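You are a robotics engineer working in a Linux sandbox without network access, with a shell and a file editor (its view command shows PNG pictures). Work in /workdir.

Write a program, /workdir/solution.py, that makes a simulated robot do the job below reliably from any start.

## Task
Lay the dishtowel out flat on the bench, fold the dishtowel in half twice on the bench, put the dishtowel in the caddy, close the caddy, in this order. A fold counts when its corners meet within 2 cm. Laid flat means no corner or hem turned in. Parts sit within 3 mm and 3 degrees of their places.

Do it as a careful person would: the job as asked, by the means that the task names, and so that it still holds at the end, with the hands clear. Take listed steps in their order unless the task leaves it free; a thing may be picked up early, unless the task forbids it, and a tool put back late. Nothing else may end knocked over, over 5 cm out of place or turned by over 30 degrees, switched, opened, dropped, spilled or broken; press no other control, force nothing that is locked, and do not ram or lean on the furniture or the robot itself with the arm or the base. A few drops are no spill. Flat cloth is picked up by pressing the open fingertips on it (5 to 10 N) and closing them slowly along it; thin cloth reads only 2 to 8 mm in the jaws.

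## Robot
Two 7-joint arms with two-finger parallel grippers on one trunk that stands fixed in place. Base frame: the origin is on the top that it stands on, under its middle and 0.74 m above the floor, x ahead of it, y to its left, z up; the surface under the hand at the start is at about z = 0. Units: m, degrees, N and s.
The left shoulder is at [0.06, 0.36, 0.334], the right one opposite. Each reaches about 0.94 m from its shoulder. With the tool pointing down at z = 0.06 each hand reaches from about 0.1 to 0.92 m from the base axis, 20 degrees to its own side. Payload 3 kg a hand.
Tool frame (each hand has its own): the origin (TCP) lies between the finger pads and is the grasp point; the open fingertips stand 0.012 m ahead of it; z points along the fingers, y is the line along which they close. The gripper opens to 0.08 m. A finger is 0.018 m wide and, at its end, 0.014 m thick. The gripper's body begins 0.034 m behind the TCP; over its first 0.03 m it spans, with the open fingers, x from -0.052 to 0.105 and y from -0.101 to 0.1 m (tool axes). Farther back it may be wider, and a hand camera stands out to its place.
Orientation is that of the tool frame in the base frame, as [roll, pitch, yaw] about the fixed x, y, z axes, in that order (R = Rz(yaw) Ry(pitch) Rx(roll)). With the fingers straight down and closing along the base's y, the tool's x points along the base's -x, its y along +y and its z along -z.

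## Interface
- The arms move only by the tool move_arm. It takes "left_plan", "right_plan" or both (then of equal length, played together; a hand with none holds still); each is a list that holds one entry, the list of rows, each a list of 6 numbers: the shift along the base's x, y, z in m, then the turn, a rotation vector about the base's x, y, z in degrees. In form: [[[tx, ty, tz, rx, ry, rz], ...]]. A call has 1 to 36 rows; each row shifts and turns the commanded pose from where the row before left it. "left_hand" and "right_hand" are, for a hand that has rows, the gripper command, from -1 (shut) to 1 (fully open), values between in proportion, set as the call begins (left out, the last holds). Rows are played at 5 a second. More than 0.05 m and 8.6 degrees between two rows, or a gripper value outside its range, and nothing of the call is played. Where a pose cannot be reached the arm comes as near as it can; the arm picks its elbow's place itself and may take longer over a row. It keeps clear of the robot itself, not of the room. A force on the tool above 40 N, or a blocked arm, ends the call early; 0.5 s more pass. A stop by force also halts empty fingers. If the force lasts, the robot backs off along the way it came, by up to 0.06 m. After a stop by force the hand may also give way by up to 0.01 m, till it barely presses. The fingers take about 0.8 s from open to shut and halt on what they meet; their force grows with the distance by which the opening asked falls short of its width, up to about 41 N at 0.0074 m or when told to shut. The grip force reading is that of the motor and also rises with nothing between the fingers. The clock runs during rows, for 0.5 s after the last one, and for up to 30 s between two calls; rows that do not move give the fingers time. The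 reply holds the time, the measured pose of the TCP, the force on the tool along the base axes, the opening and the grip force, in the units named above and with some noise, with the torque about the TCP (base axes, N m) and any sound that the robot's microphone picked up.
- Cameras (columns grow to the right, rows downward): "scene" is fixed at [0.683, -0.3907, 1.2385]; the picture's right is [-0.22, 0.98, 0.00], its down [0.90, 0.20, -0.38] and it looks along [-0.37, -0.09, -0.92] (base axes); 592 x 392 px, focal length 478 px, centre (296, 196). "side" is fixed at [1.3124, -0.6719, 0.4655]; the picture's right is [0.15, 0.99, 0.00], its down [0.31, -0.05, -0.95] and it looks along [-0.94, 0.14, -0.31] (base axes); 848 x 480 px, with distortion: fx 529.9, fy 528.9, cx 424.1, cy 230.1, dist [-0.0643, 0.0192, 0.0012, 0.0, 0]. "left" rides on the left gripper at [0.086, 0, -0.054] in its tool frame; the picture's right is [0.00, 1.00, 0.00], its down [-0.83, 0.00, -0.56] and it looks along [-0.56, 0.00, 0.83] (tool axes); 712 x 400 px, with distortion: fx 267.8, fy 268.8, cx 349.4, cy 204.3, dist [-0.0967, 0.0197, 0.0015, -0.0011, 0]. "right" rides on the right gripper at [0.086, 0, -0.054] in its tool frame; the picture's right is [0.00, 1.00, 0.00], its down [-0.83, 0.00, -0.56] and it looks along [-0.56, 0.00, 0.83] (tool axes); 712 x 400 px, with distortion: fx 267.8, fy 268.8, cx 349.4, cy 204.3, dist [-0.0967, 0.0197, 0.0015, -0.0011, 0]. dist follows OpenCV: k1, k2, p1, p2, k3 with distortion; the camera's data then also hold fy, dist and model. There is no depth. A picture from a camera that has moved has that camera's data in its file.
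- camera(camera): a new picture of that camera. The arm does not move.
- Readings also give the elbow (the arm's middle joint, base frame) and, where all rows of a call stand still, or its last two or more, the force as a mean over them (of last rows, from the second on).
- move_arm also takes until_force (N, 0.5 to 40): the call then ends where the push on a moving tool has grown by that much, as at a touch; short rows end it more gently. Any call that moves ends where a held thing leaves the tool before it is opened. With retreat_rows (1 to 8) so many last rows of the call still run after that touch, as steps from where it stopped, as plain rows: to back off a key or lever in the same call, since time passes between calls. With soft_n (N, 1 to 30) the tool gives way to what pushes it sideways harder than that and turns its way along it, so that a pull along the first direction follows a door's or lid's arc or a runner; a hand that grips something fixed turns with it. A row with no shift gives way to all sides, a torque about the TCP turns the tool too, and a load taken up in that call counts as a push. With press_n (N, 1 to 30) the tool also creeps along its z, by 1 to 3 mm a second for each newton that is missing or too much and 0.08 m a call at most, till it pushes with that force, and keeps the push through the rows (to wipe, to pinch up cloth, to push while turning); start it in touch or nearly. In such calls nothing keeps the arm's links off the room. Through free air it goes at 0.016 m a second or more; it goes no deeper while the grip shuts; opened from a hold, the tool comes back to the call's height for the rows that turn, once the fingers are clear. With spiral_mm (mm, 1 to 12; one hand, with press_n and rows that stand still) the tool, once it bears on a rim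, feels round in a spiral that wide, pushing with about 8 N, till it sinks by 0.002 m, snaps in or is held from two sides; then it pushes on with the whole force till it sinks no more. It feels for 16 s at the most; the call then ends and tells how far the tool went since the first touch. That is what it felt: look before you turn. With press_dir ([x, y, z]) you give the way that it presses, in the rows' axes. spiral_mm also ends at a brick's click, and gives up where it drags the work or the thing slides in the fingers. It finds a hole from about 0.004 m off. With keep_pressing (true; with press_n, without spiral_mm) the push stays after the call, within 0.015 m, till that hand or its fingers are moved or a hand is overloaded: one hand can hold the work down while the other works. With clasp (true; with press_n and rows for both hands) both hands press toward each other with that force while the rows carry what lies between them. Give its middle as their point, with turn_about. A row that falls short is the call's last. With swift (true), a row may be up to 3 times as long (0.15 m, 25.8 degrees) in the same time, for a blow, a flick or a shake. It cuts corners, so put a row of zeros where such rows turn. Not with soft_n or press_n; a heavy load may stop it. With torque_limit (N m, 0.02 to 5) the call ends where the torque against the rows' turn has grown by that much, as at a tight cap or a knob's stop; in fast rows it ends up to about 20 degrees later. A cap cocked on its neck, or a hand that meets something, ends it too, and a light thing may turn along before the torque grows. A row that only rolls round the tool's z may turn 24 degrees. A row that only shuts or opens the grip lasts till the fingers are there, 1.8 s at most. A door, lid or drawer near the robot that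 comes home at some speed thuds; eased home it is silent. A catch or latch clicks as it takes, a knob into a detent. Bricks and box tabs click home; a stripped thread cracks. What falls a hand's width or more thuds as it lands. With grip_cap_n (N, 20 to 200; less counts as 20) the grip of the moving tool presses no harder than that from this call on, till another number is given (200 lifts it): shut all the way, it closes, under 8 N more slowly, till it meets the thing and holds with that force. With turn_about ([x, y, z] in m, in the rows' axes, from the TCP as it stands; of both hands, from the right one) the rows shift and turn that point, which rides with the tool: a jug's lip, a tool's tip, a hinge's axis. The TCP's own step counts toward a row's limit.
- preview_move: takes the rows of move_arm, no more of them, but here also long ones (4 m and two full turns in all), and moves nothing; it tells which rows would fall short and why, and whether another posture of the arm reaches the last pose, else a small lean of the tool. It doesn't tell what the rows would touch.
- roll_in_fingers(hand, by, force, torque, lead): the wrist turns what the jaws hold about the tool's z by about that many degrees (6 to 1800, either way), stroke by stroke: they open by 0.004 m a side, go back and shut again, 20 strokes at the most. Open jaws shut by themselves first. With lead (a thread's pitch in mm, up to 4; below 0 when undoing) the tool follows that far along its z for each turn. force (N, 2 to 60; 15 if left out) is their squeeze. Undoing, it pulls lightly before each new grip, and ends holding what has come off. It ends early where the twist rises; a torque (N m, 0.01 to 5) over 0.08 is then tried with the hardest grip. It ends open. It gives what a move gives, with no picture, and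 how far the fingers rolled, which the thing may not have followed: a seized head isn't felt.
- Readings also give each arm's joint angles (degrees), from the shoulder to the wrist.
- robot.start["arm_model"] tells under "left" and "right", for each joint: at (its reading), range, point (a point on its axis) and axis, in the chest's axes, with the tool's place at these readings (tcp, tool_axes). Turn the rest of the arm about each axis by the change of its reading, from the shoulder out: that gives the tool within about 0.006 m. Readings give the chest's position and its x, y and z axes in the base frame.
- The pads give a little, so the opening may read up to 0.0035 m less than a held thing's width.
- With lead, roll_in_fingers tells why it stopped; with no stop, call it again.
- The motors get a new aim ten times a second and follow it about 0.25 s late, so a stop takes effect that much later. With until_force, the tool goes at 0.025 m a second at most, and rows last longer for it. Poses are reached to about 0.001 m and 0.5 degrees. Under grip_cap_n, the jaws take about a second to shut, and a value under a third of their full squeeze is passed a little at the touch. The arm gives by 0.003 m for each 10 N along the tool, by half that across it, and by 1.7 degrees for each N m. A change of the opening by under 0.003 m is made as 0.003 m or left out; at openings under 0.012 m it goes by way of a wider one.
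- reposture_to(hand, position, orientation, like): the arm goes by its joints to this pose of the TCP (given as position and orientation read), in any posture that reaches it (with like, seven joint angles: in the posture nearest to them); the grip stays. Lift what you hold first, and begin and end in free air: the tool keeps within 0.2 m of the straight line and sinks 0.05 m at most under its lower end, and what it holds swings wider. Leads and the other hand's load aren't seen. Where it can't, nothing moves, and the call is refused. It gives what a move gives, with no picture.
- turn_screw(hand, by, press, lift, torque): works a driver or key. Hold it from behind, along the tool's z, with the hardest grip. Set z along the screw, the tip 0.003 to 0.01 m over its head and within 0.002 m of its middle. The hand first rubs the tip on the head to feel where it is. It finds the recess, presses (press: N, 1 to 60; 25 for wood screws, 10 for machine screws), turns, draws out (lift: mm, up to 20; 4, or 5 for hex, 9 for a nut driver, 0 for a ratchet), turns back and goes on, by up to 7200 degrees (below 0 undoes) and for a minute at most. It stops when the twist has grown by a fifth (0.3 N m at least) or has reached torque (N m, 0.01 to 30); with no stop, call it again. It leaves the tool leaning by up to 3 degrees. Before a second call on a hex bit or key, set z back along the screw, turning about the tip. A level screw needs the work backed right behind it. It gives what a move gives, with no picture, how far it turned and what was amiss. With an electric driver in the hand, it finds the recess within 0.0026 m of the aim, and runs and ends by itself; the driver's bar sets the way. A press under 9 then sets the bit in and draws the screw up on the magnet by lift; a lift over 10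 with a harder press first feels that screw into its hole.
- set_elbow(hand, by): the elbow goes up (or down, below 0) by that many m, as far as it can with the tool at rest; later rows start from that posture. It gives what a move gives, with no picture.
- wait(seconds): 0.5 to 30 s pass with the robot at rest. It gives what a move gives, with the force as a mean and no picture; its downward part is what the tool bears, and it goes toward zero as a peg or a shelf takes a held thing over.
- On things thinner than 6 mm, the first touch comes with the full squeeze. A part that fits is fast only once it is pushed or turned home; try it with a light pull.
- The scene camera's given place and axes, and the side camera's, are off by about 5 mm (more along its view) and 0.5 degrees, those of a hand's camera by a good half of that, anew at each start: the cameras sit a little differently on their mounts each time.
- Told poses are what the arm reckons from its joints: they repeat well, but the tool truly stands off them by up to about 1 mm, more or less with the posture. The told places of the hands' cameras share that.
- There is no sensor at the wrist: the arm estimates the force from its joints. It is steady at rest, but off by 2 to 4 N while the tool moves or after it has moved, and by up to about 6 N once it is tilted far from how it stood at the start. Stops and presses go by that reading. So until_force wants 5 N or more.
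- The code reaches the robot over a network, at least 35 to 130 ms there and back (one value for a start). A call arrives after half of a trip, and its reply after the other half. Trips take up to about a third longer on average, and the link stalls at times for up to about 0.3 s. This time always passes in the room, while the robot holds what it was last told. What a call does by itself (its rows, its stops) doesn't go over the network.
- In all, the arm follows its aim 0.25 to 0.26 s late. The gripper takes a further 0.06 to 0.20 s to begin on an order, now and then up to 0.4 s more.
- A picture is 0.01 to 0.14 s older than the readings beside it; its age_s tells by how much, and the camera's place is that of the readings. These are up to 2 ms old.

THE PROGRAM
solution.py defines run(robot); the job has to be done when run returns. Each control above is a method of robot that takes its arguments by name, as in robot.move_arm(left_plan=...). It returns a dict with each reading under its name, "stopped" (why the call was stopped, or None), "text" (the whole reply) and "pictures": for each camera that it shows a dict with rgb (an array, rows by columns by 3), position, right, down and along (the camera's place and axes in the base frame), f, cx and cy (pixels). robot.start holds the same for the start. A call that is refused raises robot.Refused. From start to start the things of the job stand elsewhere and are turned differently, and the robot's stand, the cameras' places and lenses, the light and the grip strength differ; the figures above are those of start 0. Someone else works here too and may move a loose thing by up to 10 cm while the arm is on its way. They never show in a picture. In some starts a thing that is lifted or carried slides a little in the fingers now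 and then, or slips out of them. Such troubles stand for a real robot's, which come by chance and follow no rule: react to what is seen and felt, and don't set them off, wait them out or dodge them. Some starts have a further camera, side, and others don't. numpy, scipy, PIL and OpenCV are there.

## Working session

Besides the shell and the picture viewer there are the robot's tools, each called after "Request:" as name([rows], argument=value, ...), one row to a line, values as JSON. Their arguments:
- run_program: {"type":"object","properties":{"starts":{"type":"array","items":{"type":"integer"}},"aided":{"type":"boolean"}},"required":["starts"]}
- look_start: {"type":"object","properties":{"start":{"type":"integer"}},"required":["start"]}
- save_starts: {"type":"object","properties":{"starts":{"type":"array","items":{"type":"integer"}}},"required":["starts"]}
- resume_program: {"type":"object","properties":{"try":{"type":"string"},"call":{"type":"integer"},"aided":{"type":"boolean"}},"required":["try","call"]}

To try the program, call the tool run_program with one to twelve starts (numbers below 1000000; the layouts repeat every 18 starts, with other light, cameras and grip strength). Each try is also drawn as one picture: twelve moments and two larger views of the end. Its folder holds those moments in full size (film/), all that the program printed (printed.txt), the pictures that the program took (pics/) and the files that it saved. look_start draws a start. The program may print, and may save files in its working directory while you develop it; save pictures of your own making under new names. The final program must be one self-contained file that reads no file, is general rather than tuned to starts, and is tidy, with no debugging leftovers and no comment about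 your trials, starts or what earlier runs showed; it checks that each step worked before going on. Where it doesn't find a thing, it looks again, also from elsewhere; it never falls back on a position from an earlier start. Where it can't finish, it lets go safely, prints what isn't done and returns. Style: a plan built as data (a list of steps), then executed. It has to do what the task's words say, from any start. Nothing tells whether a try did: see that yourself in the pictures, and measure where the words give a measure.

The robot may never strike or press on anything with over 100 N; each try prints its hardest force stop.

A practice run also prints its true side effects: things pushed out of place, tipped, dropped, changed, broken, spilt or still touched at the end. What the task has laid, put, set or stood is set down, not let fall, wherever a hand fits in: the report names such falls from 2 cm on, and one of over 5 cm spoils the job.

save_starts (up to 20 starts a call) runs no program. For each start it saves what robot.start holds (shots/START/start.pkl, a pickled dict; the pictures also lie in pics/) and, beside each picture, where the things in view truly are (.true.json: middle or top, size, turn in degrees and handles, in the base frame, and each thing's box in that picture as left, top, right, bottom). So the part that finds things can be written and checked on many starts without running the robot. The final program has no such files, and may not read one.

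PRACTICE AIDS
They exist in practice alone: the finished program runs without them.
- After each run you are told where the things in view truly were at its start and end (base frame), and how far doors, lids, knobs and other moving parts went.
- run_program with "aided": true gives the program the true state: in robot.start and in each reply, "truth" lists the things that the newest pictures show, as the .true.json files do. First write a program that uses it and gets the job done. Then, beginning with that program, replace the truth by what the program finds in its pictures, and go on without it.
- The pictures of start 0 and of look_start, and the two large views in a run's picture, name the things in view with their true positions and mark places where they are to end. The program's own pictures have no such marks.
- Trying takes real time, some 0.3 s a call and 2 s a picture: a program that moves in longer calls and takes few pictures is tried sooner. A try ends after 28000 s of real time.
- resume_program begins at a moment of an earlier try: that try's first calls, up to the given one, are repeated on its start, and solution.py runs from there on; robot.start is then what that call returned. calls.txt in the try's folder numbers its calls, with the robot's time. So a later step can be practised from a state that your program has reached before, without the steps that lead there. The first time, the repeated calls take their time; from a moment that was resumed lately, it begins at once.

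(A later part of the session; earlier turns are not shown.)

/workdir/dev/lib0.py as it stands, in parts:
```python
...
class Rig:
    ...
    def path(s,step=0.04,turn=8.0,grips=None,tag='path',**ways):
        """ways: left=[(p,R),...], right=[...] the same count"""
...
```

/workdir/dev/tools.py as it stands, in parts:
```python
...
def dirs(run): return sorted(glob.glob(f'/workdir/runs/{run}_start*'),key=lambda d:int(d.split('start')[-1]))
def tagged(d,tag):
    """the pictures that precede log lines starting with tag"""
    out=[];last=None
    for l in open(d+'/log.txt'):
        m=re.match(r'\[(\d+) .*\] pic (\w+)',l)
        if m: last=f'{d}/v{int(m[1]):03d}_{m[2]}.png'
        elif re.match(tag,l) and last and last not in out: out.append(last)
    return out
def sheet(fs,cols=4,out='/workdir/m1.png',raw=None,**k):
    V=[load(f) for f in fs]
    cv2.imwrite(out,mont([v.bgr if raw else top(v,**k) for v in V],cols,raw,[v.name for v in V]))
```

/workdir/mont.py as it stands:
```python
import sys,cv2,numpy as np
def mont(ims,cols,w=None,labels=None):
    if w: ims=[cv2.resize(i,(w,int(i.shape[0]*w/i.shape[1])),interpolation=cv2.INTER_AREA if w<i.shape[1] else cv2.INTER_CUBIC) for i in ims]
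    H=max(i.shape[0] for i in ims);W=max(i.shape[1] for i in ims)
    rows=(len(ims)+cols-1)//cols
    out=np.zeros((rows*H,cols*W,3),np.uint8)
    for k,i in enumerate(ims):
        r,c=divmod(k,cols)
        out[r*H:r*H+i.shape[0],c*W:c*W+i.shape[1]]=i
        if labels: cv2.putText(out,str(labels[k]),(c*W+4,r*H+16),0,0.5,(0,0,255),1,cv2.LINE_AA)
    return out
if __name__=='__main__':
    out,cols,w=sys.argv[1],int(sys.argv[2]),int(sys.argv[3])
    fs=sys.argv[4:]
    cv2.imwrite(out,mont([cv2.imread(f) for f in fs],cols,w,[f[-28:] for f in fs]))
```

```bash
cd /workdir && cat build; cat sm; cat lg; cat dev/tools.py; cat dev/resume.py; cat dev/x4.py; ls dev; ls | head -50; ./sm 060
```

```text
#!/bin/bash
cd /workdir
if [ "$1" = final ]; then cat src/a_motion.py src/b_vision.py src/c_job.py | grep -v '# dev$' > solution.py
else cat src/a_motion.py src/b_vision.py dev/dbg.py src/c_job.py $1 > solution.py; fi
python3 -c "import ast;ast.parse(open('solution.py').read())" && wc solution.py
#!/usr/bin/env python3
import sys,glob,re
for d in sorted(glob.glob(f'/workdir/runs/{sys.argv[1]}_start*'),key=lambda d:int(d.split('start')[-1])):
    o=[];t='0';why=''
    for l in open(d+'/log.txt'):
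        w=l.split()
        if not w: continue
        m=re.match(r'\[(\d+) t=([\d.]+)',l)
        if m:
            n,t=m[1],m[2]; k=re.search(r'row \d+[^:]*: ([^;]*)',l); why=k[1][:26] if k and 'changed' not in k[1] else ''
            if 'passed its limit' in l: o.append('FORCE')
        elif w[0]=='HANG': o.append('H%d/%d'%(float(w[1])*100,float(w[2])*100))
        elif w[0]=='TIP': o.append('T%.0f'%float(w[3]))
        elif w[0]=='SPAN': o.append('S%d'%(float(w[1])*100))
        elif w[0]=='LAY': o.append(w[1][:4].upper()+('*' if w[2]=='again' else ''))
        elif w[0]=='TOWEL': o.append('(%d%%)'%(float(w[1])*100))
        elif w[0]=='TROUBLE': o.append(f'!{n}:'+' '.join(w[2:]).replace('the ','').replace(' of its pose','').replace(' hand','')[:32]+(f'<{why}>' if why else '')+'!')
        elif w[0]=='STEP' and w[1] not in('find','make','lay'): o.append(f'|{n}:'+w[1]+' '+w[-1]+'|')
        elif w[0] in('SPREAD','LID','NOTE','CLOSE'): o.append(l.strip())
    print(d.split('start')[-1],f't={t}',' '.join(o))
#!/bin/bash
sed 's/ rt=[0-9]*//; s/ \(left\|right\)_hand=[-0-9.]*//g; s/, /,/g; s/STOP in row [0-9]* ([a-z ]*): the force on the tool changed.*/TOUCH/' runs/$1/log.txt | cut -c1-${2:-190}
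import sys,glob,json,re,os
sys.path.insert(0,'/workdir')
from mont import mont
exec(open('/workdir/src/a_motion.py').read()+open('/workdir/src/b_vision.py').read())
def mount_of(f):
    try: t=open(os.path.dirname(f)+'/log.txt').read()
    except OSError: return np.zeros(6)
    m=re.findall(r'MOUNT (\[.*?\])',t)
    return np.array(json.loads(m[-1]))/1000 if m and f.endswith('right.png') else np.zeros(6)
_casts={}
def cast_of(f):
    g=sorted(glob.glob(os.path.dirname(f)+'/v*_'+f.split('_')[-1]))[0]
    if g not in _casts: _casts[g]=colour_cast({'rgb':cv2.imread(g)[:,:,::-1]}) if 'side' not in g else np.ones(3)
    return _casts[g]
def load(f,cal=True):
    p=json.load(open(f[:-4]+'.json'));p['rgb']=cv2.imread(f)[:,:,::-1].copy()
    v=View(p,mount_of(f) if cal else np.zeros(6),cast_of(f));v.bgr=np.ascontiguousarray(p['rgb'][:,:,::-1]);v.truth=p.get('truth');v.now=p.get('now');v.name=re.sub(r'.*runs/|start','',f)[:-4];return v
def thing(v,name='dishtowel'):
    t=v.truth
    if isinstance(t,dict): t=t['things']
    for x in t or []:
        if x['name']==name: return x
def top(v,box=(.12,.58,-.75,-.1),cell=.0015,z=CLOTH,marks=True):
    im=v.from_above(v.bgr,(box[0],box[2]),(box[1],box[3]),z,cell)
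    im=np.clip(im*(190/max(np.percentile(im,80),1)),0,255).astype(np.uint8)
    t=thing(v)
    if t and marks:
        for i,c in enumerate(t['own_corners']):
            q=v.on_level(v.sights(v.project(np.array([c]))),z)[0]
            q=(int((q[1]-box[2])/cell),int((q[0]-box[0])/cell));cv2.circle(im,q,2,(0,0,255),-1);cv2.putText(im,str(i),(q[0]+3,q[1]),0,.4,(255,0,0))
    return im
def dirs(run): return sorted(glob.glob(f'/workdir/runs/{run}_start*'),key=lambda d:int(d.split('start')[-1]))
def tagged(d,tag):
    """the pictures that precede log lines starting with tag"""
    out=[];last=None
    for l in open(d+'/log.txt'):
        m=re.match(r'\[(\d+) .*\] pic (\w+)',l)
        if m: last=f'{d}/v{int(m[1]):03d}_{m[2]}.png'
        elif re.match(tag,l) and last and last not in out: out.append(last)
    return out
def sheet(fs,cols=4,out='/workdir/m1.png',raw=None,**k):
    V=[load(f) for f in fs]
    cv2.imwrite(out,mont([v.bgr if raw else top(v,**k) for v in V],cols,raw,[v.name for v in V]))


import glob as _glob
def preset(robot, src):
    robot = Spy(robot)
    job = Job(robot)
    d = f'/workdir/runs/{src:03d}_start{START}'
    t = open(d + '/log.txt').read()
    job.mounts['right'] = np.array(_json.loads(_re.findall(r'MOUNT (\[.*?\])', t)[-1])) / 1000
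    for h in HANDS:
        g = sorted(_glob.glob(f'{d}/v*_{h}.png'))
        if g: job.casts[h] = colour_cast({'rgb': cv2.imread(g[0])[:, :, ::-1]})
    log('MOUNT', job.mounts['right'] * 1000)
    m = _re.findall(r'BOX caddy \[(.*?), (.*?)\] (\S+)', t)[1]
    job.caddy_home = job.boxes['caddy'] = Box(np.array([float(m[0]), float(m[1])]), float(m[2]))
    job.boxes['lid'] = LID_ASIDE
    job.towel_spot = WORK
    return job
OLD = [(0.45, 0.10), (0.52, 0.18), (0.54, 0.165), (0.535, 0.135), (0.48, 0.11), (0.41, 0.065), (0.345, 0.035)]
E1 = [(0.45, 0.10), (0.52, 0.18), (0.59, 0.18), (0.59, 0.10), (0.52, 0.085), (0.42, 0.06), (0.345, 0.035)]
HI = [(0.45, 0.11), (0.51, 0.20), (0.54, 0.20), (0.535, 0.14), (0.48, 0.11), (0.41, 0.065), (0.345, 0.035)]
STRESS = dict(inset=0.02, shift=0.004, twist=5, gap=0.048)
V = {53: dict(STRESS, way=E1, lean=15), 54: dict(way=E1, lean=15, shift=0), 55: dict(way=E1, y=-0.20, shift=0), 56: dict(way=HI, shift=0.002), 57: dict(way=E1, lean=15, shift=0, twist=7)}
def run(robot):
    job = preset(robot, 52); v = V[RUN]; log('NOTE', {k: x for k, x in v.items() if k != 'way'})
    job.boxes['caddy'] = CADDY_IN_LINE
    towel = job.find_towel(); log_corners('flat')
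    centre, along = towel.oblong()[:2]
    front, grips = heading(bearing(along) - 90), {}
    for hand, sign in (("left", 1), ("right", -1)):
        middle = (towel.end(sign * along, front) + towel.end(sign * along, -front)) / 2
        grips[hand] = at(middle - sign * v.get('inset', .03) * along + v.get('shift', .005) * front, FINGERTIP + 1.5 * CLOTH, bearing(along) - 180 + v.get('twist', 4))
    job.pinch(grips, v.get('gap', .06))
    span, left_y = apart(grips["left"].p, grips["right"].p), v.get('y', LEFT_END - 0.015)
    ys = (("left", left_y), ("right", left_y - span))
    way = v['way']
    for part in (way[:3], way[3:4], way[4:]):
        job.carry({hand: [at((x, y), z, -90, v.get('lean', 0) * (hand == 'left' and x > 0.545)) for x, z in part] for hand, y in ys}, step=0.03)
        if part[0] == way[0]: job.arms.robot.camera(camera='scene'); log_corners('way')
    job.release(HANDS)
    job.towel_spot = WORK + [0.025, 0.0]
    job.find_folded(TOWEL / [1, 2], 2)
closeups.py
core.py
corners.py
cu.py
dbg.py
e1.py
e10.py
e11.py
e2.py
e3.py
e4.py
e5.py
e6.py
e7.py
e8.py
e9.py
ed.py
geo.py
kin.py
lays.py
lib0.py
p1.py
resume.py
sp.py
tools.py
x1.py
x2.py
x3.py
x4.py
x5.py
build
dev
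lg
m1.png
m2.png
m3.png
mont.py
pics
runs
shots
sm
solution.py
src
start0
136 t=493.1 (32%) H44/0 T10 S39 FORW S28 (77%) H46/0 T3 S42 FORW S30 (100%) BACK* S32 (101%) FORW* S32 (85%) DRAW (102%) |173:fold once| (102%) |184:fold again| (49%) CLOSE 2 ~9 CLOSE 2 ~5 |201:put caddy| (26%) CLOSE 4 ~9 (25%) CLOSE 5 ~17 |221:put it| LID height 0.0 LID off [-0.451, -0.1012, 0.1787] |249:take away|
137 t=486.0 (32%) H45/0 T110 (42%) H46/0 T1 S41 S40 BACK S32 (93%) FORW* S32 (85%) DRAW (102%) |147:fold once| (102%) |158:fold again| (49%) CLOSE 2 ~14 CLOSE 2 ~1 |176:put caddy| (25%) CLOSE 4 ~6 (24%) CLOSE 5 ~13 |196:put it| LID height 0.1 LID off [-0.5901, -0.3149, -0.095] |235:take away|
138 t=1305.5 (32%) H43/0 T115 (49%) H37/0 (45%) NOTE miss (45%) H34/0 (31%) H39/0 (31%) H46/0 T104 (54%) !143:no corner of towel came to! (54%) H46/0 T112 (48%) H38/0 (35%) H41/0 (43%) H42/0 T3 S34 (38%) H46/0 T116 (37%) H39/0 (44%) H42/0 T7 S36 FORW S32 (92%) BACK* S32 (102%) FORW* S33 (88%) DRAW (103%) |350:fold once| (103%) |361:fold again| (51%) CLOSE 2 ~9 CLOSE 2 ~2 |378:put caddy| (25%) !382:towel is not folded as it should! (27%) H25/0 (25%) H20/0 (26%) H29/0 (29%) H22/0 (25%) H34/0 (38%) H47/0 T107 (51%) !484:no corner of towel came to! (51%) H42/0 (51%) H46/0 T103 (43%) H47/0 T3 S40 S41 BACK S31 (102%) FORW* S33 (87%) DRAW (103%) |605:fold once| (103%)
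139 t=576.9 (30%) H35/0 (36%) H39/0 (42%) H35/0 (32%) NOTE miss (31%) H46/0 T101 (43%) H47/0 T2 S41 S42 BACK S31 (100%) FORW* S33 (86%) DRAW (102%) |203:fold once| (102%) |214:fold again| (51%) CLOSE 2 ~4 CLOSE 2 ~4 |232:put caddy| (25%) CLOSE 4 ~8 (24%) CLOSE 5 ~14 |252:put it| LID height 0.0 LID off [-0.7324, -0.467, -0.2667] |280:take away|
140 t=492.0 !34:fingers missed their hold! (32%) H43/0 T8 S36 S38 BACK S31 (100%) FORW* S33 (85%) DRAW (103%) |139:fold once| (103%) |150:fold again| (49%) CLOSE 2 ~11 CLOSE 2 ~2 |167:put caddy| (25%) CLOSE 4 ~14 (24%) CLOSE 5 ~17 |187:put it| LID height 16.1 !226:lid does not go into its seat! |226:put it| LID height 0.2 LID off [-0.2701, 0.0004, 0.1835] |243:take away|
141 t=782.2 (31%) H44/0 T106 (36%) H44/0 T3 !75:reposture_to was refused: it fou<the arm would meet the oth>! (36%) H45/0 T2 S40 S42 S41 FORW S28 (39%) H43/0 T8 S36 S39 S39 (63%) H48/0 T2 S44 FORW S31 (100%) BACK* S32 (101%) FORW* S33 (85%) DRAW (102%) |308:fold once| (102%) |319:fold again| (50%) CLOSE 2 ~2 CLOSE 2 ~3 |337:put caddy| (25%) CLOSE 4 ~11 (24%) CLOSE 5 ~16 |357:put it| LID height 0.1 LID off [-0.6323, -0.3392, -0.127] |385:take away|
142 t=394.6 (32%) H47/0 T9 S40 S40 BACK S29 (99%) FORW* S33 (85%) DRAW (102%) |126:fold once| (102%) |137:fold again| (49%) CLOSE 2 ~11 CLOSE 2 ~2 |154:put caddy| (25%) CLOSE 4 ~8 (24%) CLOSE 5 ~15 |175:put it| LID height 0.5 LID off [-0.4912, -0.2197, -0.0064] |203:take away|
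143 t=1301.1 (31%) H34/0 (38%) H47/0 T107 (46%) NOTE miss (45%) H46/0 T7 S39 FORW S29 (90%) H47/0 T15 S42 FORW S32 (92%) BACK* S32 (101%) FORW* S33 (87%) DRAW (102%) |212:fold once| (103%) |223:fold again| (50%) CLOSE 2 ~6 CLOSE 2 ~5 |240:put caddy| (25%) CLOSE 4 ~27 !246:corners of folded towel do not m! (27%) H23/0 (28%) H45/0 T103 (36%) H40/0 (43%) H43/0 T2 S36 FORW S31 (100%) DRAW (100%) BACK* S32 (101%) FORW* S33 (86%) DRAW (102%) |401:fold once| (102%) |412:fold again| (50%) CLOSE 2 ~4 CLOSE 2 ~8 |429:put caddy| (26%) CLOSE 4 ~19 !435:corners of folded towel do not m! (27%) H21/0 (25%) H26/0 (33%) H42/0 (36%) H38/0 (41%) H41/0 (47%) H43/0 T7 S36 FORW S29 (83%) BACK* S32 (100%) FORW* S32
144 t=473.1 (32%) H44/0 T104 (46%) H46/0 T2 S40 S43 BACK S31 (101%) FORW* S33 (89%) DRAW (103%) |141:fold once| (103%) |152:fold again| (50%) CLOSE 2 ~6 CLOSE 2 ~3 |169:put caddy| (25%) CLOSE 4 ~10 (24%) CLOSE 5 ~14 |190:put it| LID height -0.4 LID off [-0.4564, -0.136, 0.0834] |229:take away|
145 t=492.7 (34%) H47/0 T3 S45 !64:stopped in row 1 (left): held th<the held thing left the to>! (60%) H47/0 T2 S43 FORW S32 (100%) FORW* S32 (81%) DRAW (103%) |141:fold once| (102%) |152:fold again| (49%) CLOSE 2 ~10 CLOSE 2 ~2 |169:put caddy| (25%) CLOSE 4 ~10 (24%) CLOSE 5 ~15 |189:put it| LID height 12.4 FORCE !225:stopped in row 16 (right): force<the force on the tool pass>! |228:put it| LID height 0.1 LID off [-0.6901, -0.3396, -0.0997] |249:take away|
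146 t=1303.0 (31%) NOTE miss (34%) NOTE miss (34%) !68:stopped in row 3 (right): held t<the held thing left the to>! (34%) NOTE miss (36%) H44/0 T4 S40 FORW S30 (100%) BACK* S33 (101%) FORW* S32 (87%) DRAW (102%) |172:fold once| (102%) |183:fold again| (49%) CLOSE 2 ~9 CLOSE 2 ~5 |200:put caddy| (26%) CLOSE 4 ~14 (25%) CLOSE 5 ~40 !218:corners of folded towel do not m! (27%) H22/0 (26%) H24/0 (28%) H21/0 (25%) H24/0 (28%) H26/0 (37%) H40/0 (45%) !319:no corner of towel came to! (45%) H44/0 T7 S35 S35 (62%) H47/0 T111 (39%) H40/0 (41%) H41/0 (59%) H47/0 T101 (46%) H42/0 T7 S32 (33%) H43/0 T4 S37 FORW !495:stopped in row 3 (right): held t<the held thing left the to>! (52%) NOTE miss (52%) H39/0 (46%) H40/0 (44%) H47/0 T36 S39 FORW S29 (85%) BACK* S32 (100%) FORW* S33
147 t=1301.4 !35:fingers missed their hold! (32%) NOTE miss (33%) H46/0 T119 (42%) H41/0 (50%) H45/0 T11 S38 S40 BACK S31 (96%) FORW* S32 (85%) DRAW (102%) |180:fold once| (102%) |191:fold again| (50%) CLOSE 2 ~10 CLOSE 2 ~3 |208:put caddy| (25%) CLOSE 4 ~23 !214:corners of folded towel do not m! (27%) H40/0 (50%) H44/0 T2 S35 S42 S39 FORW S30 (99%) BACK* S34 (101%) FORW* S32 (85%) DRAW (102%) |352:fold once| (103%) |363:fold again| (49%) CLOSE 2 ~11 CLOSE 2 ~3 |380:put caddy| (25%) CLOSE 4 ~8 (25%) CLOSE 5 ~40 !398:corners of folded towel do not m! (27%) H37/0 (46%) H42/0 (53%) H43/0 T2 S34 (52%) H37/0 (39%) H40/0 (50%) H46/0 T2 S42 FORW S29 (73%) H46/0 T114 (49%) H44/0 T2 S38 FORW S30 (101%) DRAW (101%) FORW* S32
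```

```bash
cd /workdir && cat dev/dbg.py | head -80; cat > /tmp/s1.py <<'E'
exec(open('/workdir/dev/tools.py').read())
fs=[]
for d in dirs('060'):
    f=tagged(d,'CLOSE 4'); 
    print(d,[x[-14:] for x in f],[x[-14:] for x in tagged(d,'CLOSE 5')],[x[-14:] for x in tagged(d,'END')])
E
python3 /tmp/s1.py; ./lg 060_start138 | sed -n '/\[36[0-9] /,/\[384 /p'
```

```text
import time as _time, json as _json, os as _os, re as _re
START = int((_re.findall(r'start(\d+)', _os.getcwd()) or [0])[0])
RUN = int((_re.findall(r'runs.(\d+)', _os.getcwd()) or [0])[0])
_T0 = _time.time()
SPY = None
LIMIT = 1300
class Enough(Exception): pass
def log(*a):
    with open('log.txt', 'a') as f: print(*[round(x, 4) if isinstance(x, float) else x.round(4).tolist() if isinstance(x, np.ndarray) else x for x in a], file=f)
def true(name='dishtowel'):
    t = SPY.truth
    if isinstance(t, dict): t = t['things']
    for x in t or []:
        if x['name'] == name: return x
def log_corners(tag):
    t = true()
    if t: log('TRUE', tag, (np.array(t['own_corners']) * 1000).round().astype(int).tolist(), t['lies_open'], t['top_z'])
def log_spread(n):
    t = true()
    if not t: return
    C = np.array(t['own_corners']) * 1000
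    if n == 2:
        C = C[np.argsort(C[:, 1])]; o = []
        for P in (C[:2], C[2:]):
            P = P[np.argsort(P[:, 2])]; o.append((P[1, :2] - P[0, :2]).round().astype(int).tolist())
        log('SPREAD', 2, str(o).replace(' ', ''))
    else: log('SPREAD', n, '=%.0f' % np.linalg.norm(C[:, None, :2] - C[:, :2], axis=2).max())
def log_box(kind, box):
    t = true('caddy' if kind == 'caddy' else 'caddy lid')
    log('BOX', kind, box.centre, box.yaw, *(['err', (box.centre - t['centre'][:2]) * 1000, near(box.yaw - t['yaw'] + 90, 0, 180), 'z', t['centre'][2], t['tilt']] if t else []))
class Spy:
    """development wrapper: logs every call"""
    def __init__(s, robot):
        global SPY
        SPY = s
        s._r = robot; s.start = robot.start; s.Refused = robot.Refused; s.n = 0; s.now = {}; s.truth = robot.start.get('truth'); s.t = robot.start['time']
    def __getattr__(s, name):
        def call(**k):
            try: r = getattr(s._r, name)(**k)
            except s.Refused as e:
                log('REFUSED', name, str(e)[:200]); raise
            s.n += 1
            if s.t - s.start['time'] > LIMIT: raise Enough
            if r.get('truth'): s.truth = r['truth']
            s.t = r.get('time', s.t); s.now.update({a: b for a, b in r.items() if a.endswith(('_position', '_orientation', '_gap'))})
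            head = f"[{s.n} t={s.t:.1f} rt={_time.time()-_T0:.0f}]"
            if name == 'camera':
                t = true()
                log(head, 'pic', k['camera'], *([t['own_corners'], t['lies_open'], t['top_z']] if t else []))
                p = r['pictures'][k['camera']]
                cv2.imwrite(f"v{s.n:03d}_{k['camera']}.png", np.ascontiguousarray(p['rgb'][:, :, ::-1]))
                _json.dump({**{a: np.asarray(b).tolist() for a, b in p.items() if a != 'rgb'}, 'truth': s.truth,
                            'now': s.now},
                           open(f"v{s.n:03d}_{k['camera']}.json", 'w'))
            elif name == 'preview_move': log(head, r['text'])
            else:
                hs = [h for h in ('left', 'right') if h + '_plan' in k or k.get('hand') == h] or ['left', 'right']
                o = {a: b for a, b in k.items() if not a.endswith('_plan') and a not in ('position', 'orientation', 'like')}
                extra = [l for l in r['text'].split('\n') if l and not l.startswith(('time', 'left_', 'right_', 'chest', 'stopped')) and 'joints allow' not in l]
                log(head, *[f"{h[0].upper()}{np.round(r[h+'_position'],4 if 'until_force' in k or 'press_n' in k else 3).tolist()} F{r[h+'_contact_force'][2]} g{r[h+'_finger_gap']*1000:.1f}/{r[h+'_finger_force']:.0f} j{r[h+'_joint angles'][2]:.0f},{r[h+'_joint angles'][5]:.0f}" for h in hs],
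                    ' '.join(f'{a}={b:.2f}' if isinstance(b,float) else f'{a}={b}' for a, b in o.items()), ('STOP ' + r['stopped'][8:75]) if r['stopped'] else '', *[l[l.find('(')+1:][:130] if 'out of reach' in l else l for l in extra])
                if (r['stopped'] and 'as much as' not in r['stopped']) or any('out of reach' in l for l in extra): log('    joints', *[r[h+'_joint angles'] for h in hs])
            return r
        return call
def side_picture():
    if 'side' in SPY.start['pictures']: SPY.camera(camera='side')


/workdir/runs/060_start136 ['v207_right.png'] ['v219_right.png'] ['v198_right.png']
/workdir/runs/060_start137 ['v182_right.png'] ['v194_right.png'] ['v173_right.png']
/workdir/runs/060_start138 [] [] ['v375_right.png']
/workdir/runs/060_start139 ['v238_right.png'] ['v250_right.png'] ['v229_right.png']
/workdir/runs/060_start140 ['v173_right.png'] ['v185_right.png'] ['v164_right.png']
/workdir/runs/060_start141 ['v343_right.png'] ['v355_right.png'] ['v334_right.png']
/workdir/runs/060_start142 ['v160_right.png'] ['v173_right.png'] ['v151_right.png']
/workdir/runs/060_start143 ['v246_right.png', 'v435_right.png'] [] ['v237_right.png', 'v426_right.png']
/workdir/runs/060_start144 ['v175_right.png'] ['v188_right.png'] ['v166_right.png']
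/workdir/runs/060_start145 ['v175_right.png'] ['v187_right.png'] ['v166_right.png']
/workdir/runs/060_start146 ['v206_right.png'] ['v218_right.png'] ['v197_right.png']
/workdir/runs/060_start147 ['v214_right.png', 'v386_right.png'] ['v398_right.png'] ['v205_right.png', 'v377_right.png']
[360 t=753.3] L[0.344,-0.248,0.028] F1.7 g60.1/0 j11,38 R[0.345,-0.607,0.029] F2.6 g59.8/0 j-8,6 
[361 t=754.5] L[0.343,-0.248,0.11] F-0.2 g60.1/0 j12,45 R[0.344,-0.608,0.109] F2.9 g59.8/0 j-27,20  
STEP fold the towel again
[362 t=759.1] L[0.48,0.401,0.3] F0.0 g60.1/0 j-14,55  
[363 t=762.1] R[0.431,-0.439,0.31] F0.2 g59.8/0 j-14,81  
[364 t=762.1] pic right
TOWEL 0.5154 [0.3891,-0.429] [-0.0051,1.0] 0.4221 0.158 [1.5,1.7,2.0,2.8]
[365 t=764.5] R[0.509,-0.22,0.11] F1.9 g59.8/0 j-2,56  
[366 t=764.5] pic right
CLOSE 2 ~9
[367 t=768.2] R[0.513,-0.638,0.11] F1.0 g59.8/0 j-18,58  
[368 t=768.2] pic right
CLOSE 2 ~2
PINCH {'right': [0.385,-0.244,0.02,0.293,0.0,-6.0]}
[369 t=772.1] R[0.385,-0.244,0.11] F1.2 g54.6/0 j1,23 
[370 t=773.1] R[0.385,-0.245,0.032] F1.8 g54.6/0 j-6,8  
[371 t=773.9] R[0.385,-0.245,0.02] F2.1 g54.6/0 j-8,6  
[372 t=775.5] R[0.3853,-0.2445,0.0164] F7.9 g54.9/0 j-8,5 press_n=9.00 
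[373 t=777.5] R[0.386,-0.245,0.018] F8.7 g9.4/28 j-9,5 
[374 t=780.1] R[0.386,-0.417,0.162] F0.6 g7.8/24 j7,31  
[375 t=780.1] pic right
END [0.4601,-0.6253]
[376 t=782.5] R[0.386,-0.58,0.042] F1.8 g7.8/24 j-7,24  
GOAL [0.3858,-0.5806]
[377 t=784.2] R[0.386,-0.58,0.042] F1.0 g49.7/0 j-7,24 
[378 t=785.6] R[0.386,-0.624,0.11] F0.7 g49.7/0 j-23,23  
STEP put the towel in the caddy
[379 t=790.4] R[0.428,0.06,0.3] F1.3 g49.7/0 j15,78  
[380 t=790.4] pic right
  shape caddy True [0.3879,0.0598] -89.8417 {'caddy': 0.5,'lid': 18.2}
BOX caddy [0.3879,0.0598] -89.8417
[381 t=794.3] R[0.426,-0.523,0.31] F1.7 g49.7/0 j-15,80  
[382 t=794.3] pic right
TOWEL 0.2544 [0.3881,-0.5298] [-0.0081,1.0] 0.2145 0.1492 [2.2,3.0,3.6,4.6]
TROUBLE Spoilt the towel is not folded as it should be
STEP make room on the bench
[383 t=798.4] R[0.428,0.06,0.3] F0.7 g49.7/0 j17,78  
[384 t=798.4] pic right
```

```bash
cd /workdir && cat > /tmp/s1.py <<'E'
exec(open('/workdir/dev/tools.py').read())
R='/workdir/runs/060_start'
fs=[R+'138/v382_right.png',R+'143/v244_right.png',R+'143/v433_right.png',R+'147/v212_right.png',R+'146/v204_right.png',R+'147/v384_right.png',R+'136/v205_right.png',R+'139/v236_right.png']
fs=[f for f in fs if os.path.exists(f)];print(fs)
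sheet(fs,4,box=(.28,.50,-.67,-.39),cell=.0006,z=.016)
fs=[R+'143/v246_right.png',R+'143/v435_right.png',R+'147/v214_right.png',R+'146/v206_right.png',R+'146/v218_right.png',R+'147/v398_right.png',R+'146/v216_right.png',R+'147/v396_right.png',R+'136/v219_right.png']
fs=[f for f in fs if os.path.exists(f)];print(fs)
sheet(fs,3,out='/workdir/m2.png',raw=(640,360))
E
cat mont.py; python3 /tmp/s1.py
```

```text
import sys,cv2,numpy as np
def mont(ims,cols,w=None,labels=None):
    if w: ims=[cv2.resize(i,(w,int(i.shape[0]*w/i.shape[1])),interpolation=cv2.INTER_AREA if w<i.shape[1] else cv2.INTER_CUBIC) for i in ims]
    H=max(i.shape[0] for i in ims);W=max(i.shape[1] for i in ims)
    rows=(len(ims)+cols-1)//cols
    out=np.zeros((rows*H,cols*W,3),np.uint8)
    for k,i in enumerate(ims):
        r,c=divmod(k,cols)
        out[r*H:r*H+i.shape[0],c*W:c*W+i.shape[1]]=i
        if labels: cv2.putText(out,str(labels[k]),(c*W+4,r*H+16),0,0.5,(0,0,255),1,cv2.LINE_AA)
    return out
if __name__=='__main__':
    out,cols,w=sys.argv[1],int(sys.argv[2]),int(sys.argv[3])
    fs=sys.argv[4:]
    cv2.imwrite(out,mont([cv2.imread(f) for f in fs],cols,w,[f[-28:] for f in fs]))
['/workdir/runs/060_start138/v382_right.png', '/workdir/runs/060_start143/v244_right.png', '/workdir/runs/060_start143/v433_right.png', '/workdir/runs/060_start147/v212_right.png', '/workdir/runs/060_start146/v204_right.png', '/workdir/runs/060_start147/v384_right.png', '/workdir/runs/060_start136/v205_right.png', '/workdir/runs/060_start139/v236_right.png']
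['/workdir/runs/060_start143/v246_right.png', '/workdir/runs/060_start143/v435_right.png', '/workdir/runs/060_start147/v214_right.png', '/workdir/runs/060_start146/v206_right.png', '/workdir/runs/060_start146/v218_right.png', '/workdir/runs/060_start147/v398_right.png', '/workdir/runs/060_start146/v216_right.png', '/workdir/runs/060_start147/v396_right.png', '/workdir/runs/060_start136/v219_right.png']Traceback (most recent call last):
  File "/tmp/s1.py", line 8, in <module>
    sheet(fs,3,out='/workdir/m2.png',raw=(640,360))
    ~~~~~^^^^^^^^^^^^^^^^^^^^^^^^^^^^^^^^^^^^^^^^^^
  File "<string>", line 43, in sheet
  File "/workdir/mont.py", line 3, in mont
    if w: ims=[cv2.resize(i,(w,int(i.shape[0]*w/i.shape[1])),interpolation=cv2.INTER_AREA if w<i.shape[1] else cv2.INTER_CUBIC) for i in ims]
                                   ~~~~~~~~~~~~^~~~~~~~~~~
TypeError: unsupported operand type(s) for /: 'tuple' and 'int'
```

```bash
cd /workdir && sed -i 's/raw=(640,360)/raw=640/' /tmp/s1.py && python3 /tmp/s1.py
```

```text
['/workdir/runs/060_start138/v382_right.png', '/workdir/runs/060_start143/v244_right.png', '/workdir/runs/060_start143/v433_right.png', '/workdir/runs/060_start147/v212_right.png', '/workdir/runs/060_start146/v204_right.png', '/workdir/runs/060_start147/v384_right.png', '/workdir/runs/060_start136/v205_right.png', '/workdir/runs/060_start139/v236_right.png']
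['/workdir/runs/060_start143/v246_right.png', '/workdir/runs/060_start143/v435_right.png', '/workdir/runs/060_start147/v214_right.png', '/workdir/runs/060_start146/v206_right.png', '/workdir/runs/060_start146/v218_right.png', '/workdir/runs/060_start147/v398_right.png', '/workdir/runs/060_start146/v216_right.png', '/workdir/runs/060_start147/v396_right.png', '/workdir/runs/060_start136/v219_right.png']
```

View /workdir/m1.png

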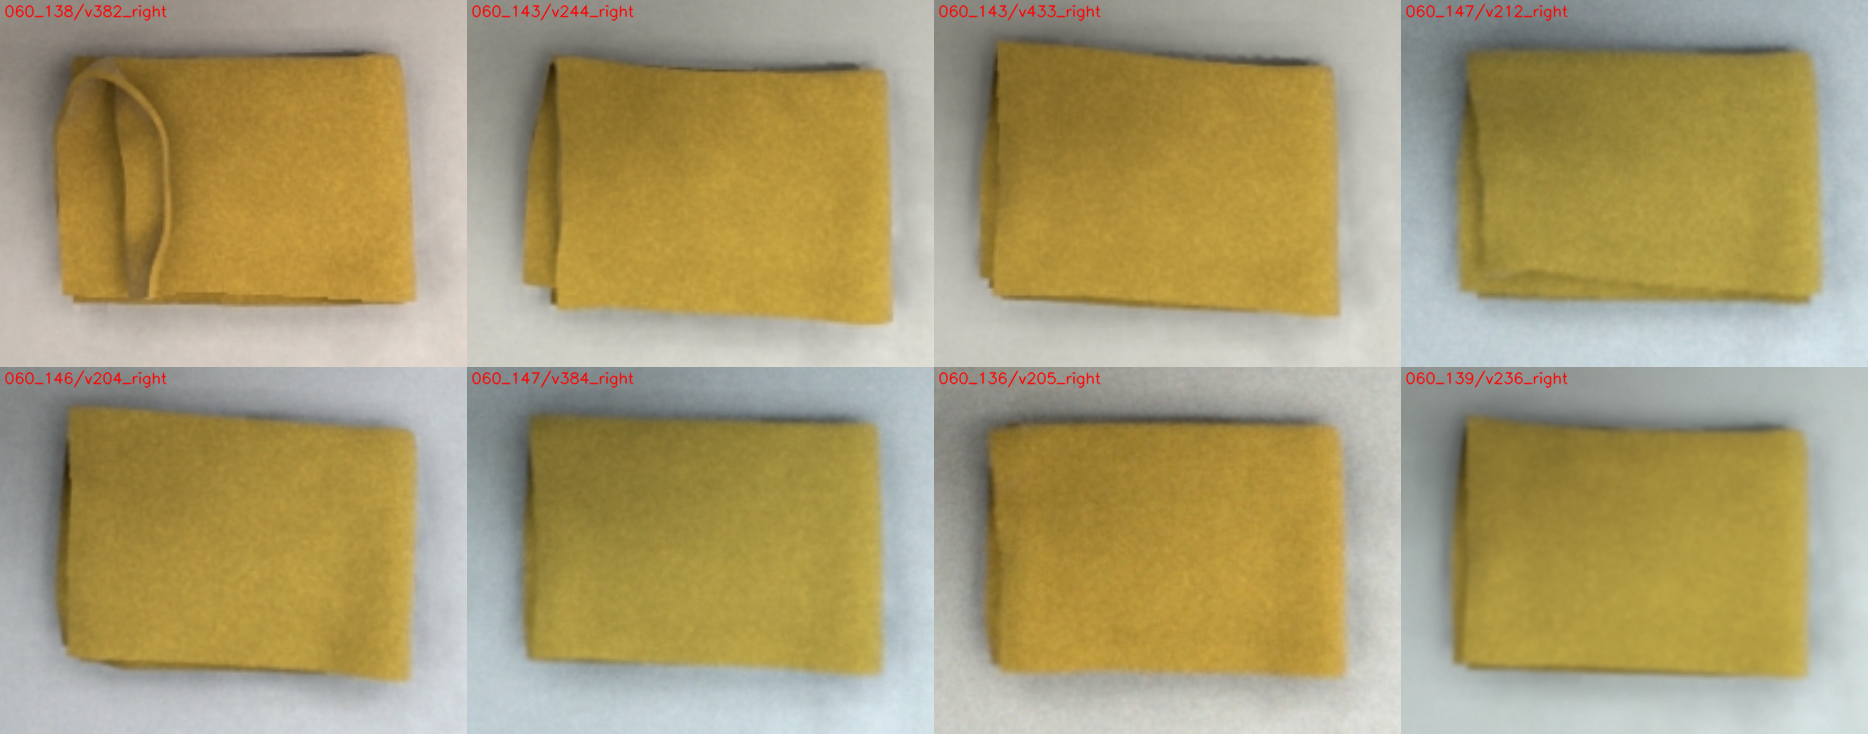

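View /workdir/m2.png

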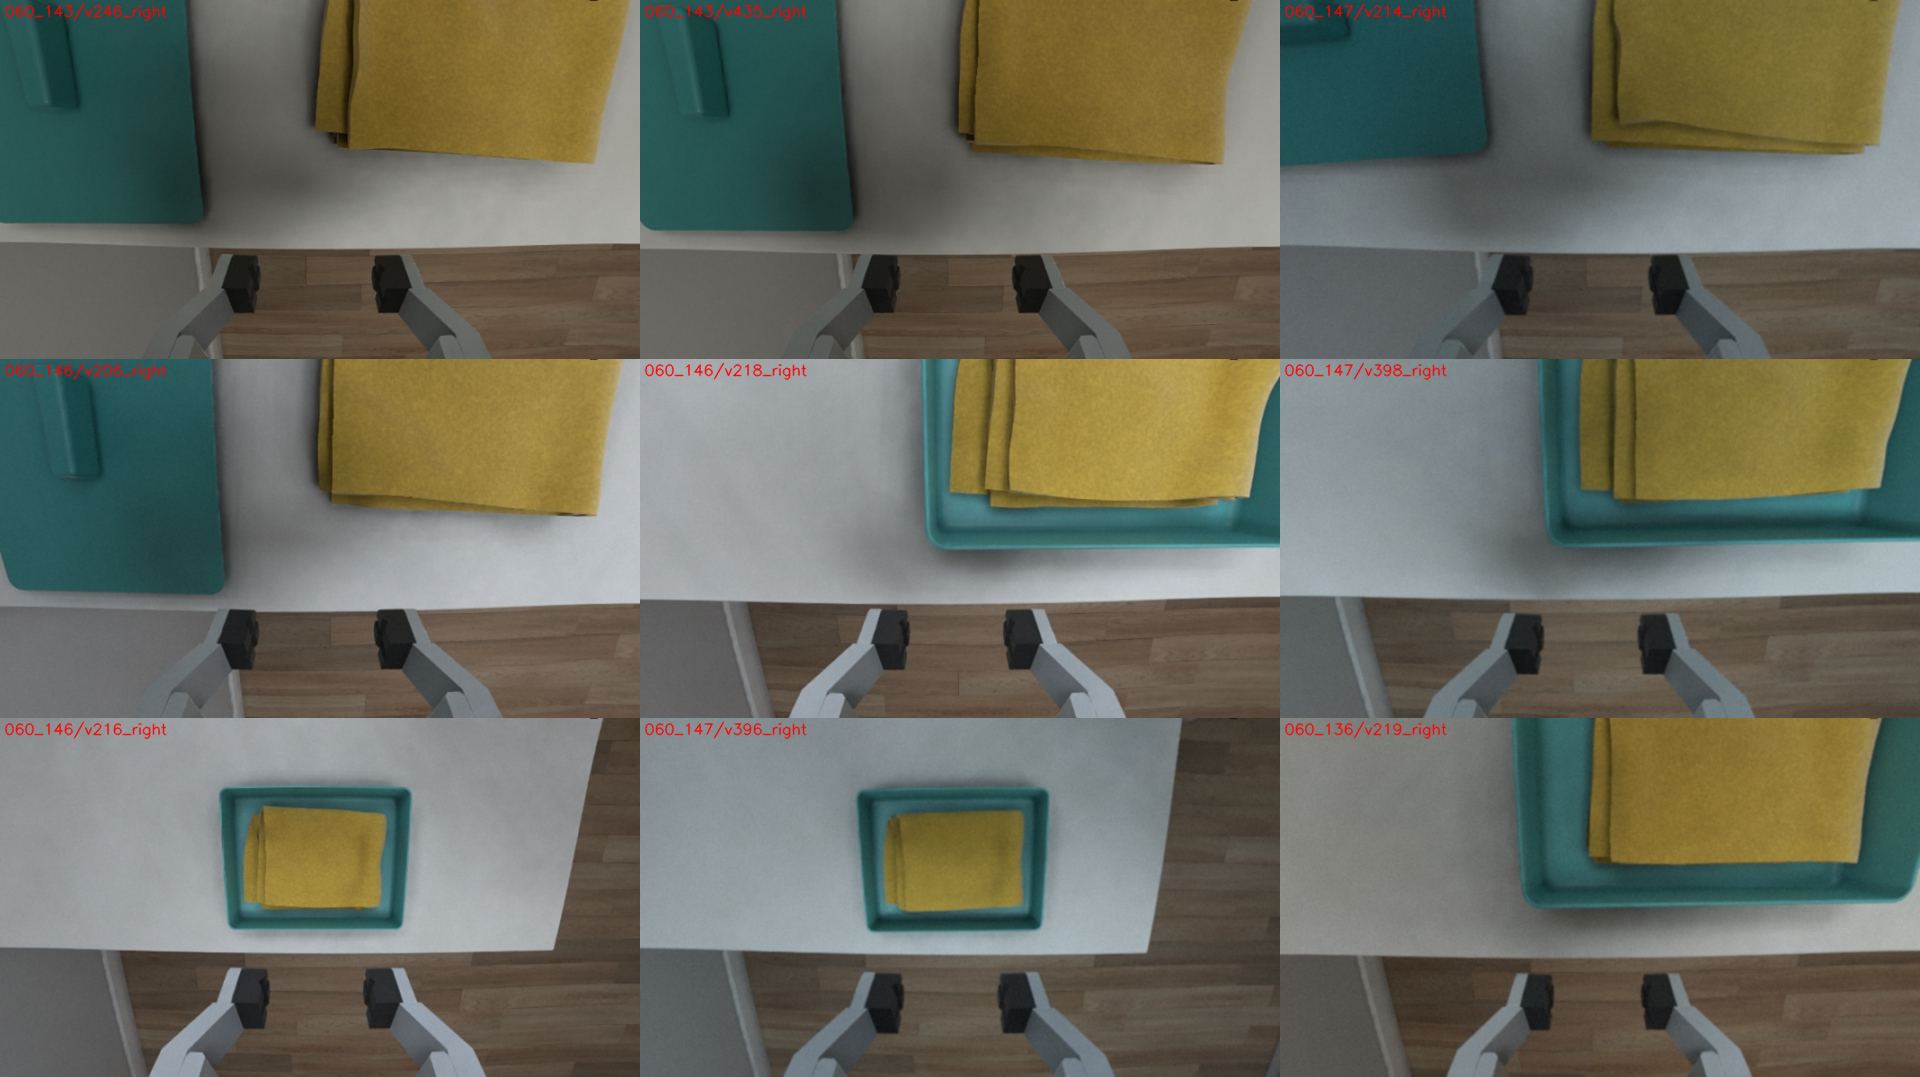

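```bash
cd /workdir && for s in 136 137 139 140 141 142 143 144 145 146 147 138; do echo == $s; ./lg 060_start$s 150 | awk '/STEP fold the towel again/{f=1} /STEP put the caddy|TROUBLE/{f=0} f' | grep -A7 PINCH | grep -E 'press_n|/[12][0-9] |/3[0-9] |PINCH' | sed 's/\[[0-9]* t=[0-9.]*\]//' | awk '{printf "%s |", $0} END{print ""}' | sed 's/PINCH/\nPINCH/g; s/press_n=9.00//g; s/  */ /g'; done
```

```text
== 136

PINCH {'right': [0.387,-0.243,0.02,-1.35,0.0,-6.0]} | R[0.3877,-0.2433,0.0164] F7.1 g55.2/0 j-8,5 | R[0.388,-0.244,0.017] F9.8 g7.5/23 j-10,5 | R[0.394,-0.416,0.164] F0.0 g7.5/23 j5,31 |
PINCH {'right': [0.389,-0.452,0.025,-0.711,0.0,-12.0]} | R[0.3892,-0.4531,0.0223] F7.5 g60.1/0 j-28,2 | R[0.388,-0.454,0.023] F8.6 g13.4/35 j-29,2 | R[0.391,0.142,0.031] F2.5 g13.0/33 j17,35 |
== 137

PINCH {'right': [0.389,-0.243,0.02,-2.511,0.0,-6.0]} | R[0.3884,-0.2438,0.0176] F3.9 g55.4/0 j-12,5 | R[0.3882,-0.244,0.0173] F9.9 g55.1/0 j-12,5 | R[0.388,-0.244,0.018] F9.7 g7.3/25 j-13,5 | R[0.391,-0.416,0.162] F-2.1 g7.3/25 j-4,30 |
PINCH {'right': [0.391,-0.448,0.025,-2.744,0.0,-12.0]} | R[0.3918,-0.4488,0.0211] F8.4 g60.2/0 j-35,-1 | R[0.392,-0.449,0.022] F8.9 g15.1/31 j-35,-0 | R[0.387,0.142,0.031] F0.5 g13.2/25 j8,33 |
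== 139

PINCH {'right': [0.388,-0.245,0.02,-0.585,0.0,-6.0]} | R[0.3887,-0.2455,0.0162] F7.8 g54.6/0 j-12,4 | R[0.39,-0.246,0.018] F10.7 g8.6/39 j-13,4 | R[0.39,-0.417,0.162] F-0.8 g8.2/38 j-2,30 |
PINCH {'right': [0.391,-0.455,0.025,-1.854,0.0,-12.0]} | R[0.3912,-0.4555,0.0232] F9.3 g60.5/0 j-34,0 | R[0.391,0.14,0.032] F2.0 g12.9/37 j10,34 |
== 140

PINCH {'right': [0.385,-0.244,0.02,-1.261,0.0,-6.0]} | R[0.3861,-0.2442,0.0162] F7.7 g55.4/0 j-12,4 | R[0.386,-0.244,0.017] F12.8 g8.6/26 j-13,4 | R[0.387,-0.419,0.162] F0.3 g8.3/25 j-0,30 |
PINCH {'right': [0.39,-0.442,0.025,-1.289,0.0,-12.0]} | R[0.3896,-0.4434,0.0208] F8.0 g60.1/0 j-31,1 | R[0.39,-0.444,0.022] F13.1 g13.2/38 j-32,1 | R[0.387,0.142,0.03] F1.4 g12.5/36 j14,34 |
== 141

PINCH {'right': [0.39,-0.243,0.02,-1.58,0.0,-6.0]} | R[0.3908,-0.2425,0.016] F9.5 g55.2/0 j-12,4 | R[0.391,-0.242,0.016] F11.0 g8.4/34 j-13,5 | R[0.392,-0.415,0.162] F-1.2 g8.0/33 j-1,30 |
PINCH {'right': [0.392,-0.445,0.025,-2.879,0.0,-12.0]} | R[0.3919,-0.446,0.0223] F8.0 g59.6/0 j-34,1 | R[0.389,0.141,0.033] F2.7 g13.2/37 j11,34 |
== 142

PINCH {'right': [0.389,-0.243,0.02,-1.325,0.0,-6.0]} | R[0.3896,-0.242,0.018] F8.4 g54.4/0 j-9,6 | R[0.39,-0.242,0.017] F7.7 g8.6/20 j-11,5 | R[0.388,-0.416,0.163] F-1.7 g8.0/18 j-1,31 |
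PINCH {'right': [0.391,-0.444,0.025,-2.373,0.0,-12.0]} | R[0.3906,-0.4442,0.0228] F5.4 g60.2/0 j-32,1 | R[0.3904,-0.4441,0.0226] F7.1 g59.8/0 j-32,1 | R[0.391,-0.445,0.022] F8.4 g14.1/27 j-34,1 | R[0.389,0.141,0.033] F-0.5 g13.4/26 j13,34 |
== 143

PINCH {'right': [0.388,-0.244,0.02,-0.416,0.0,-6.0]} | R[0.3884,-0.2447,0.0164] F8.9 g54.5/0 j8,10 | R[0.389,-0.244,0.018] F10.9 g8.5/31 j8,11 | R[0.391,-0.417,0.163] F0.2 g7.3/29 j26,31 |
PINCH {'right': [0.388,-0.246,0.02,-0.707,0.0,-6.0]} | R[0.3877,-0.2462,0.0163] F10.2 g55.3/0 j-16,3 | R[0.388,-0.246,0.017] F11.5 g13.0/28 j-17,4 | R[0.387,-0.42,0.163] F0.4 g10.7/30 j-23,31 |
== 144

PINCH {'right': [0.386,-0.244,0.02,0.131,0.0,-6.0]} | R[0.3858,-0.2449,0.0163] F7.7 g54.3/0 j12,11 | R[0.386,-0.246,0.018] F6.6 g9.3/33 j11,11 | R[0.386,-0.416,0.162] F-0.7 g9.1/32 j36,32 |
PINCH {'right': [0.39,-0.452,0.025,-0.703,0.0,-12.0]} | R[0.3897,-0.4524,0.0211] F8.6 g59.9/0 j8,13 | R[0.39,-0.453,0.021] F9.7 g14.4/33 j8,14 | R[0.39,0.142,0.031] F-1.6 g13.1/29 j37,42 |
== 145

PINCH {'right': [0.387,-0.244,0.02,-1.735,0.0,-6.0]} | R[0.3874,-0.2441,0.0174] F8.8 g54.4/0 j-12,4 | R[0.388,-0.245,0.017] F7.4 g8.8/27 j-13,4 | R[0.39,-0.416,0.164] F0.1 g8.0/27 j1,31 |
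PINCH {'right': [0.391,-0.448,0.025,-1.928,0.0,-12.0]} | R[0.3913,-0.4482,0.0223] F7.7 g59.6/0 j-31,2 | R[0.392,-0.449,0.022] F9.3 g14.4/27 j-32,1 | R[0.388,0.14,0.031] F2.4 g13.6/24 j14,34 |
== 146

PINCH {'right': [0.388,-0.243,0.02,-0.789,0.0,-6.0]} | R[0.3884,-0.2433,0.0181] F8.0 g54.5/0 j-3,7 | R[0.389,-0.244,0.018] F6.6 g7.8/23 j-3,7 | R[0.391,-0.415,0.165] F-2.6 g7.4/22 j10,31 |
PINCH {'right': [0.389,-0.45,0.025,-2.863,0.0,-12.0]} | R[0.3896,-0.4502,0.0225] F7.1 g59.7/0 j-22,5 | R[0.39,-0.451,0.023] F7.7 g12.9/31 j-23,5 | R[0.391,0.142,0.033] F1.9 g12.3/28 j21,36 |
== 147

PINCH {'right': [0.384,-0.245,0.02,0.684,0.0,-6.0]} | R[0.383,-0.2455,0.0178] F8.5 g55.1/0 j-6,6 | R[0.383,-0.246,0.017] F8.0 g8.6/21 j-8,6 | R[0.382,-0.418,0.164] F0.8 g7.9/20 j9,31 |
PINCH {'right': [0.386,-0.244,0.02,-1.42,0.0,-6.0]} | R[0.3862,-0.2441,0.0174] F7.7 g55.1/0 j-13,4 | R[0.386,-0.244,0.018] F8.9 g7.6/26 j-14,5 | R[0.388,-0.418,0.164] F2.1 g7.3/25 j-6,31 |
PINCH {'right': [0.388,-0.449,0.025,-1.51,0.0,-12.0]} | R[0.388,-0.4494,0.0217] F7.2 g59.4/0 j-36,-1 | R[0.389,-0.449,0.023] F10.9 g11.9/30 j-38,-2 | R[0.387,0.14,0.032] F3.0 g11.2/28 j9,33 |
== 138

PINCH {'right': [0.385,-0.244,0.02,0.293,0.0,-6.0]} | R[0.3853,-0.2445,0.0164] F7.9 g54.9/0 j-8,5 | R[0.386,-0.245,0.018] F8.7 g9.4/28 j-9,5 | R[0.386,-0.417,0.162] F0.6 g7.8/24 j7,31 |
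```

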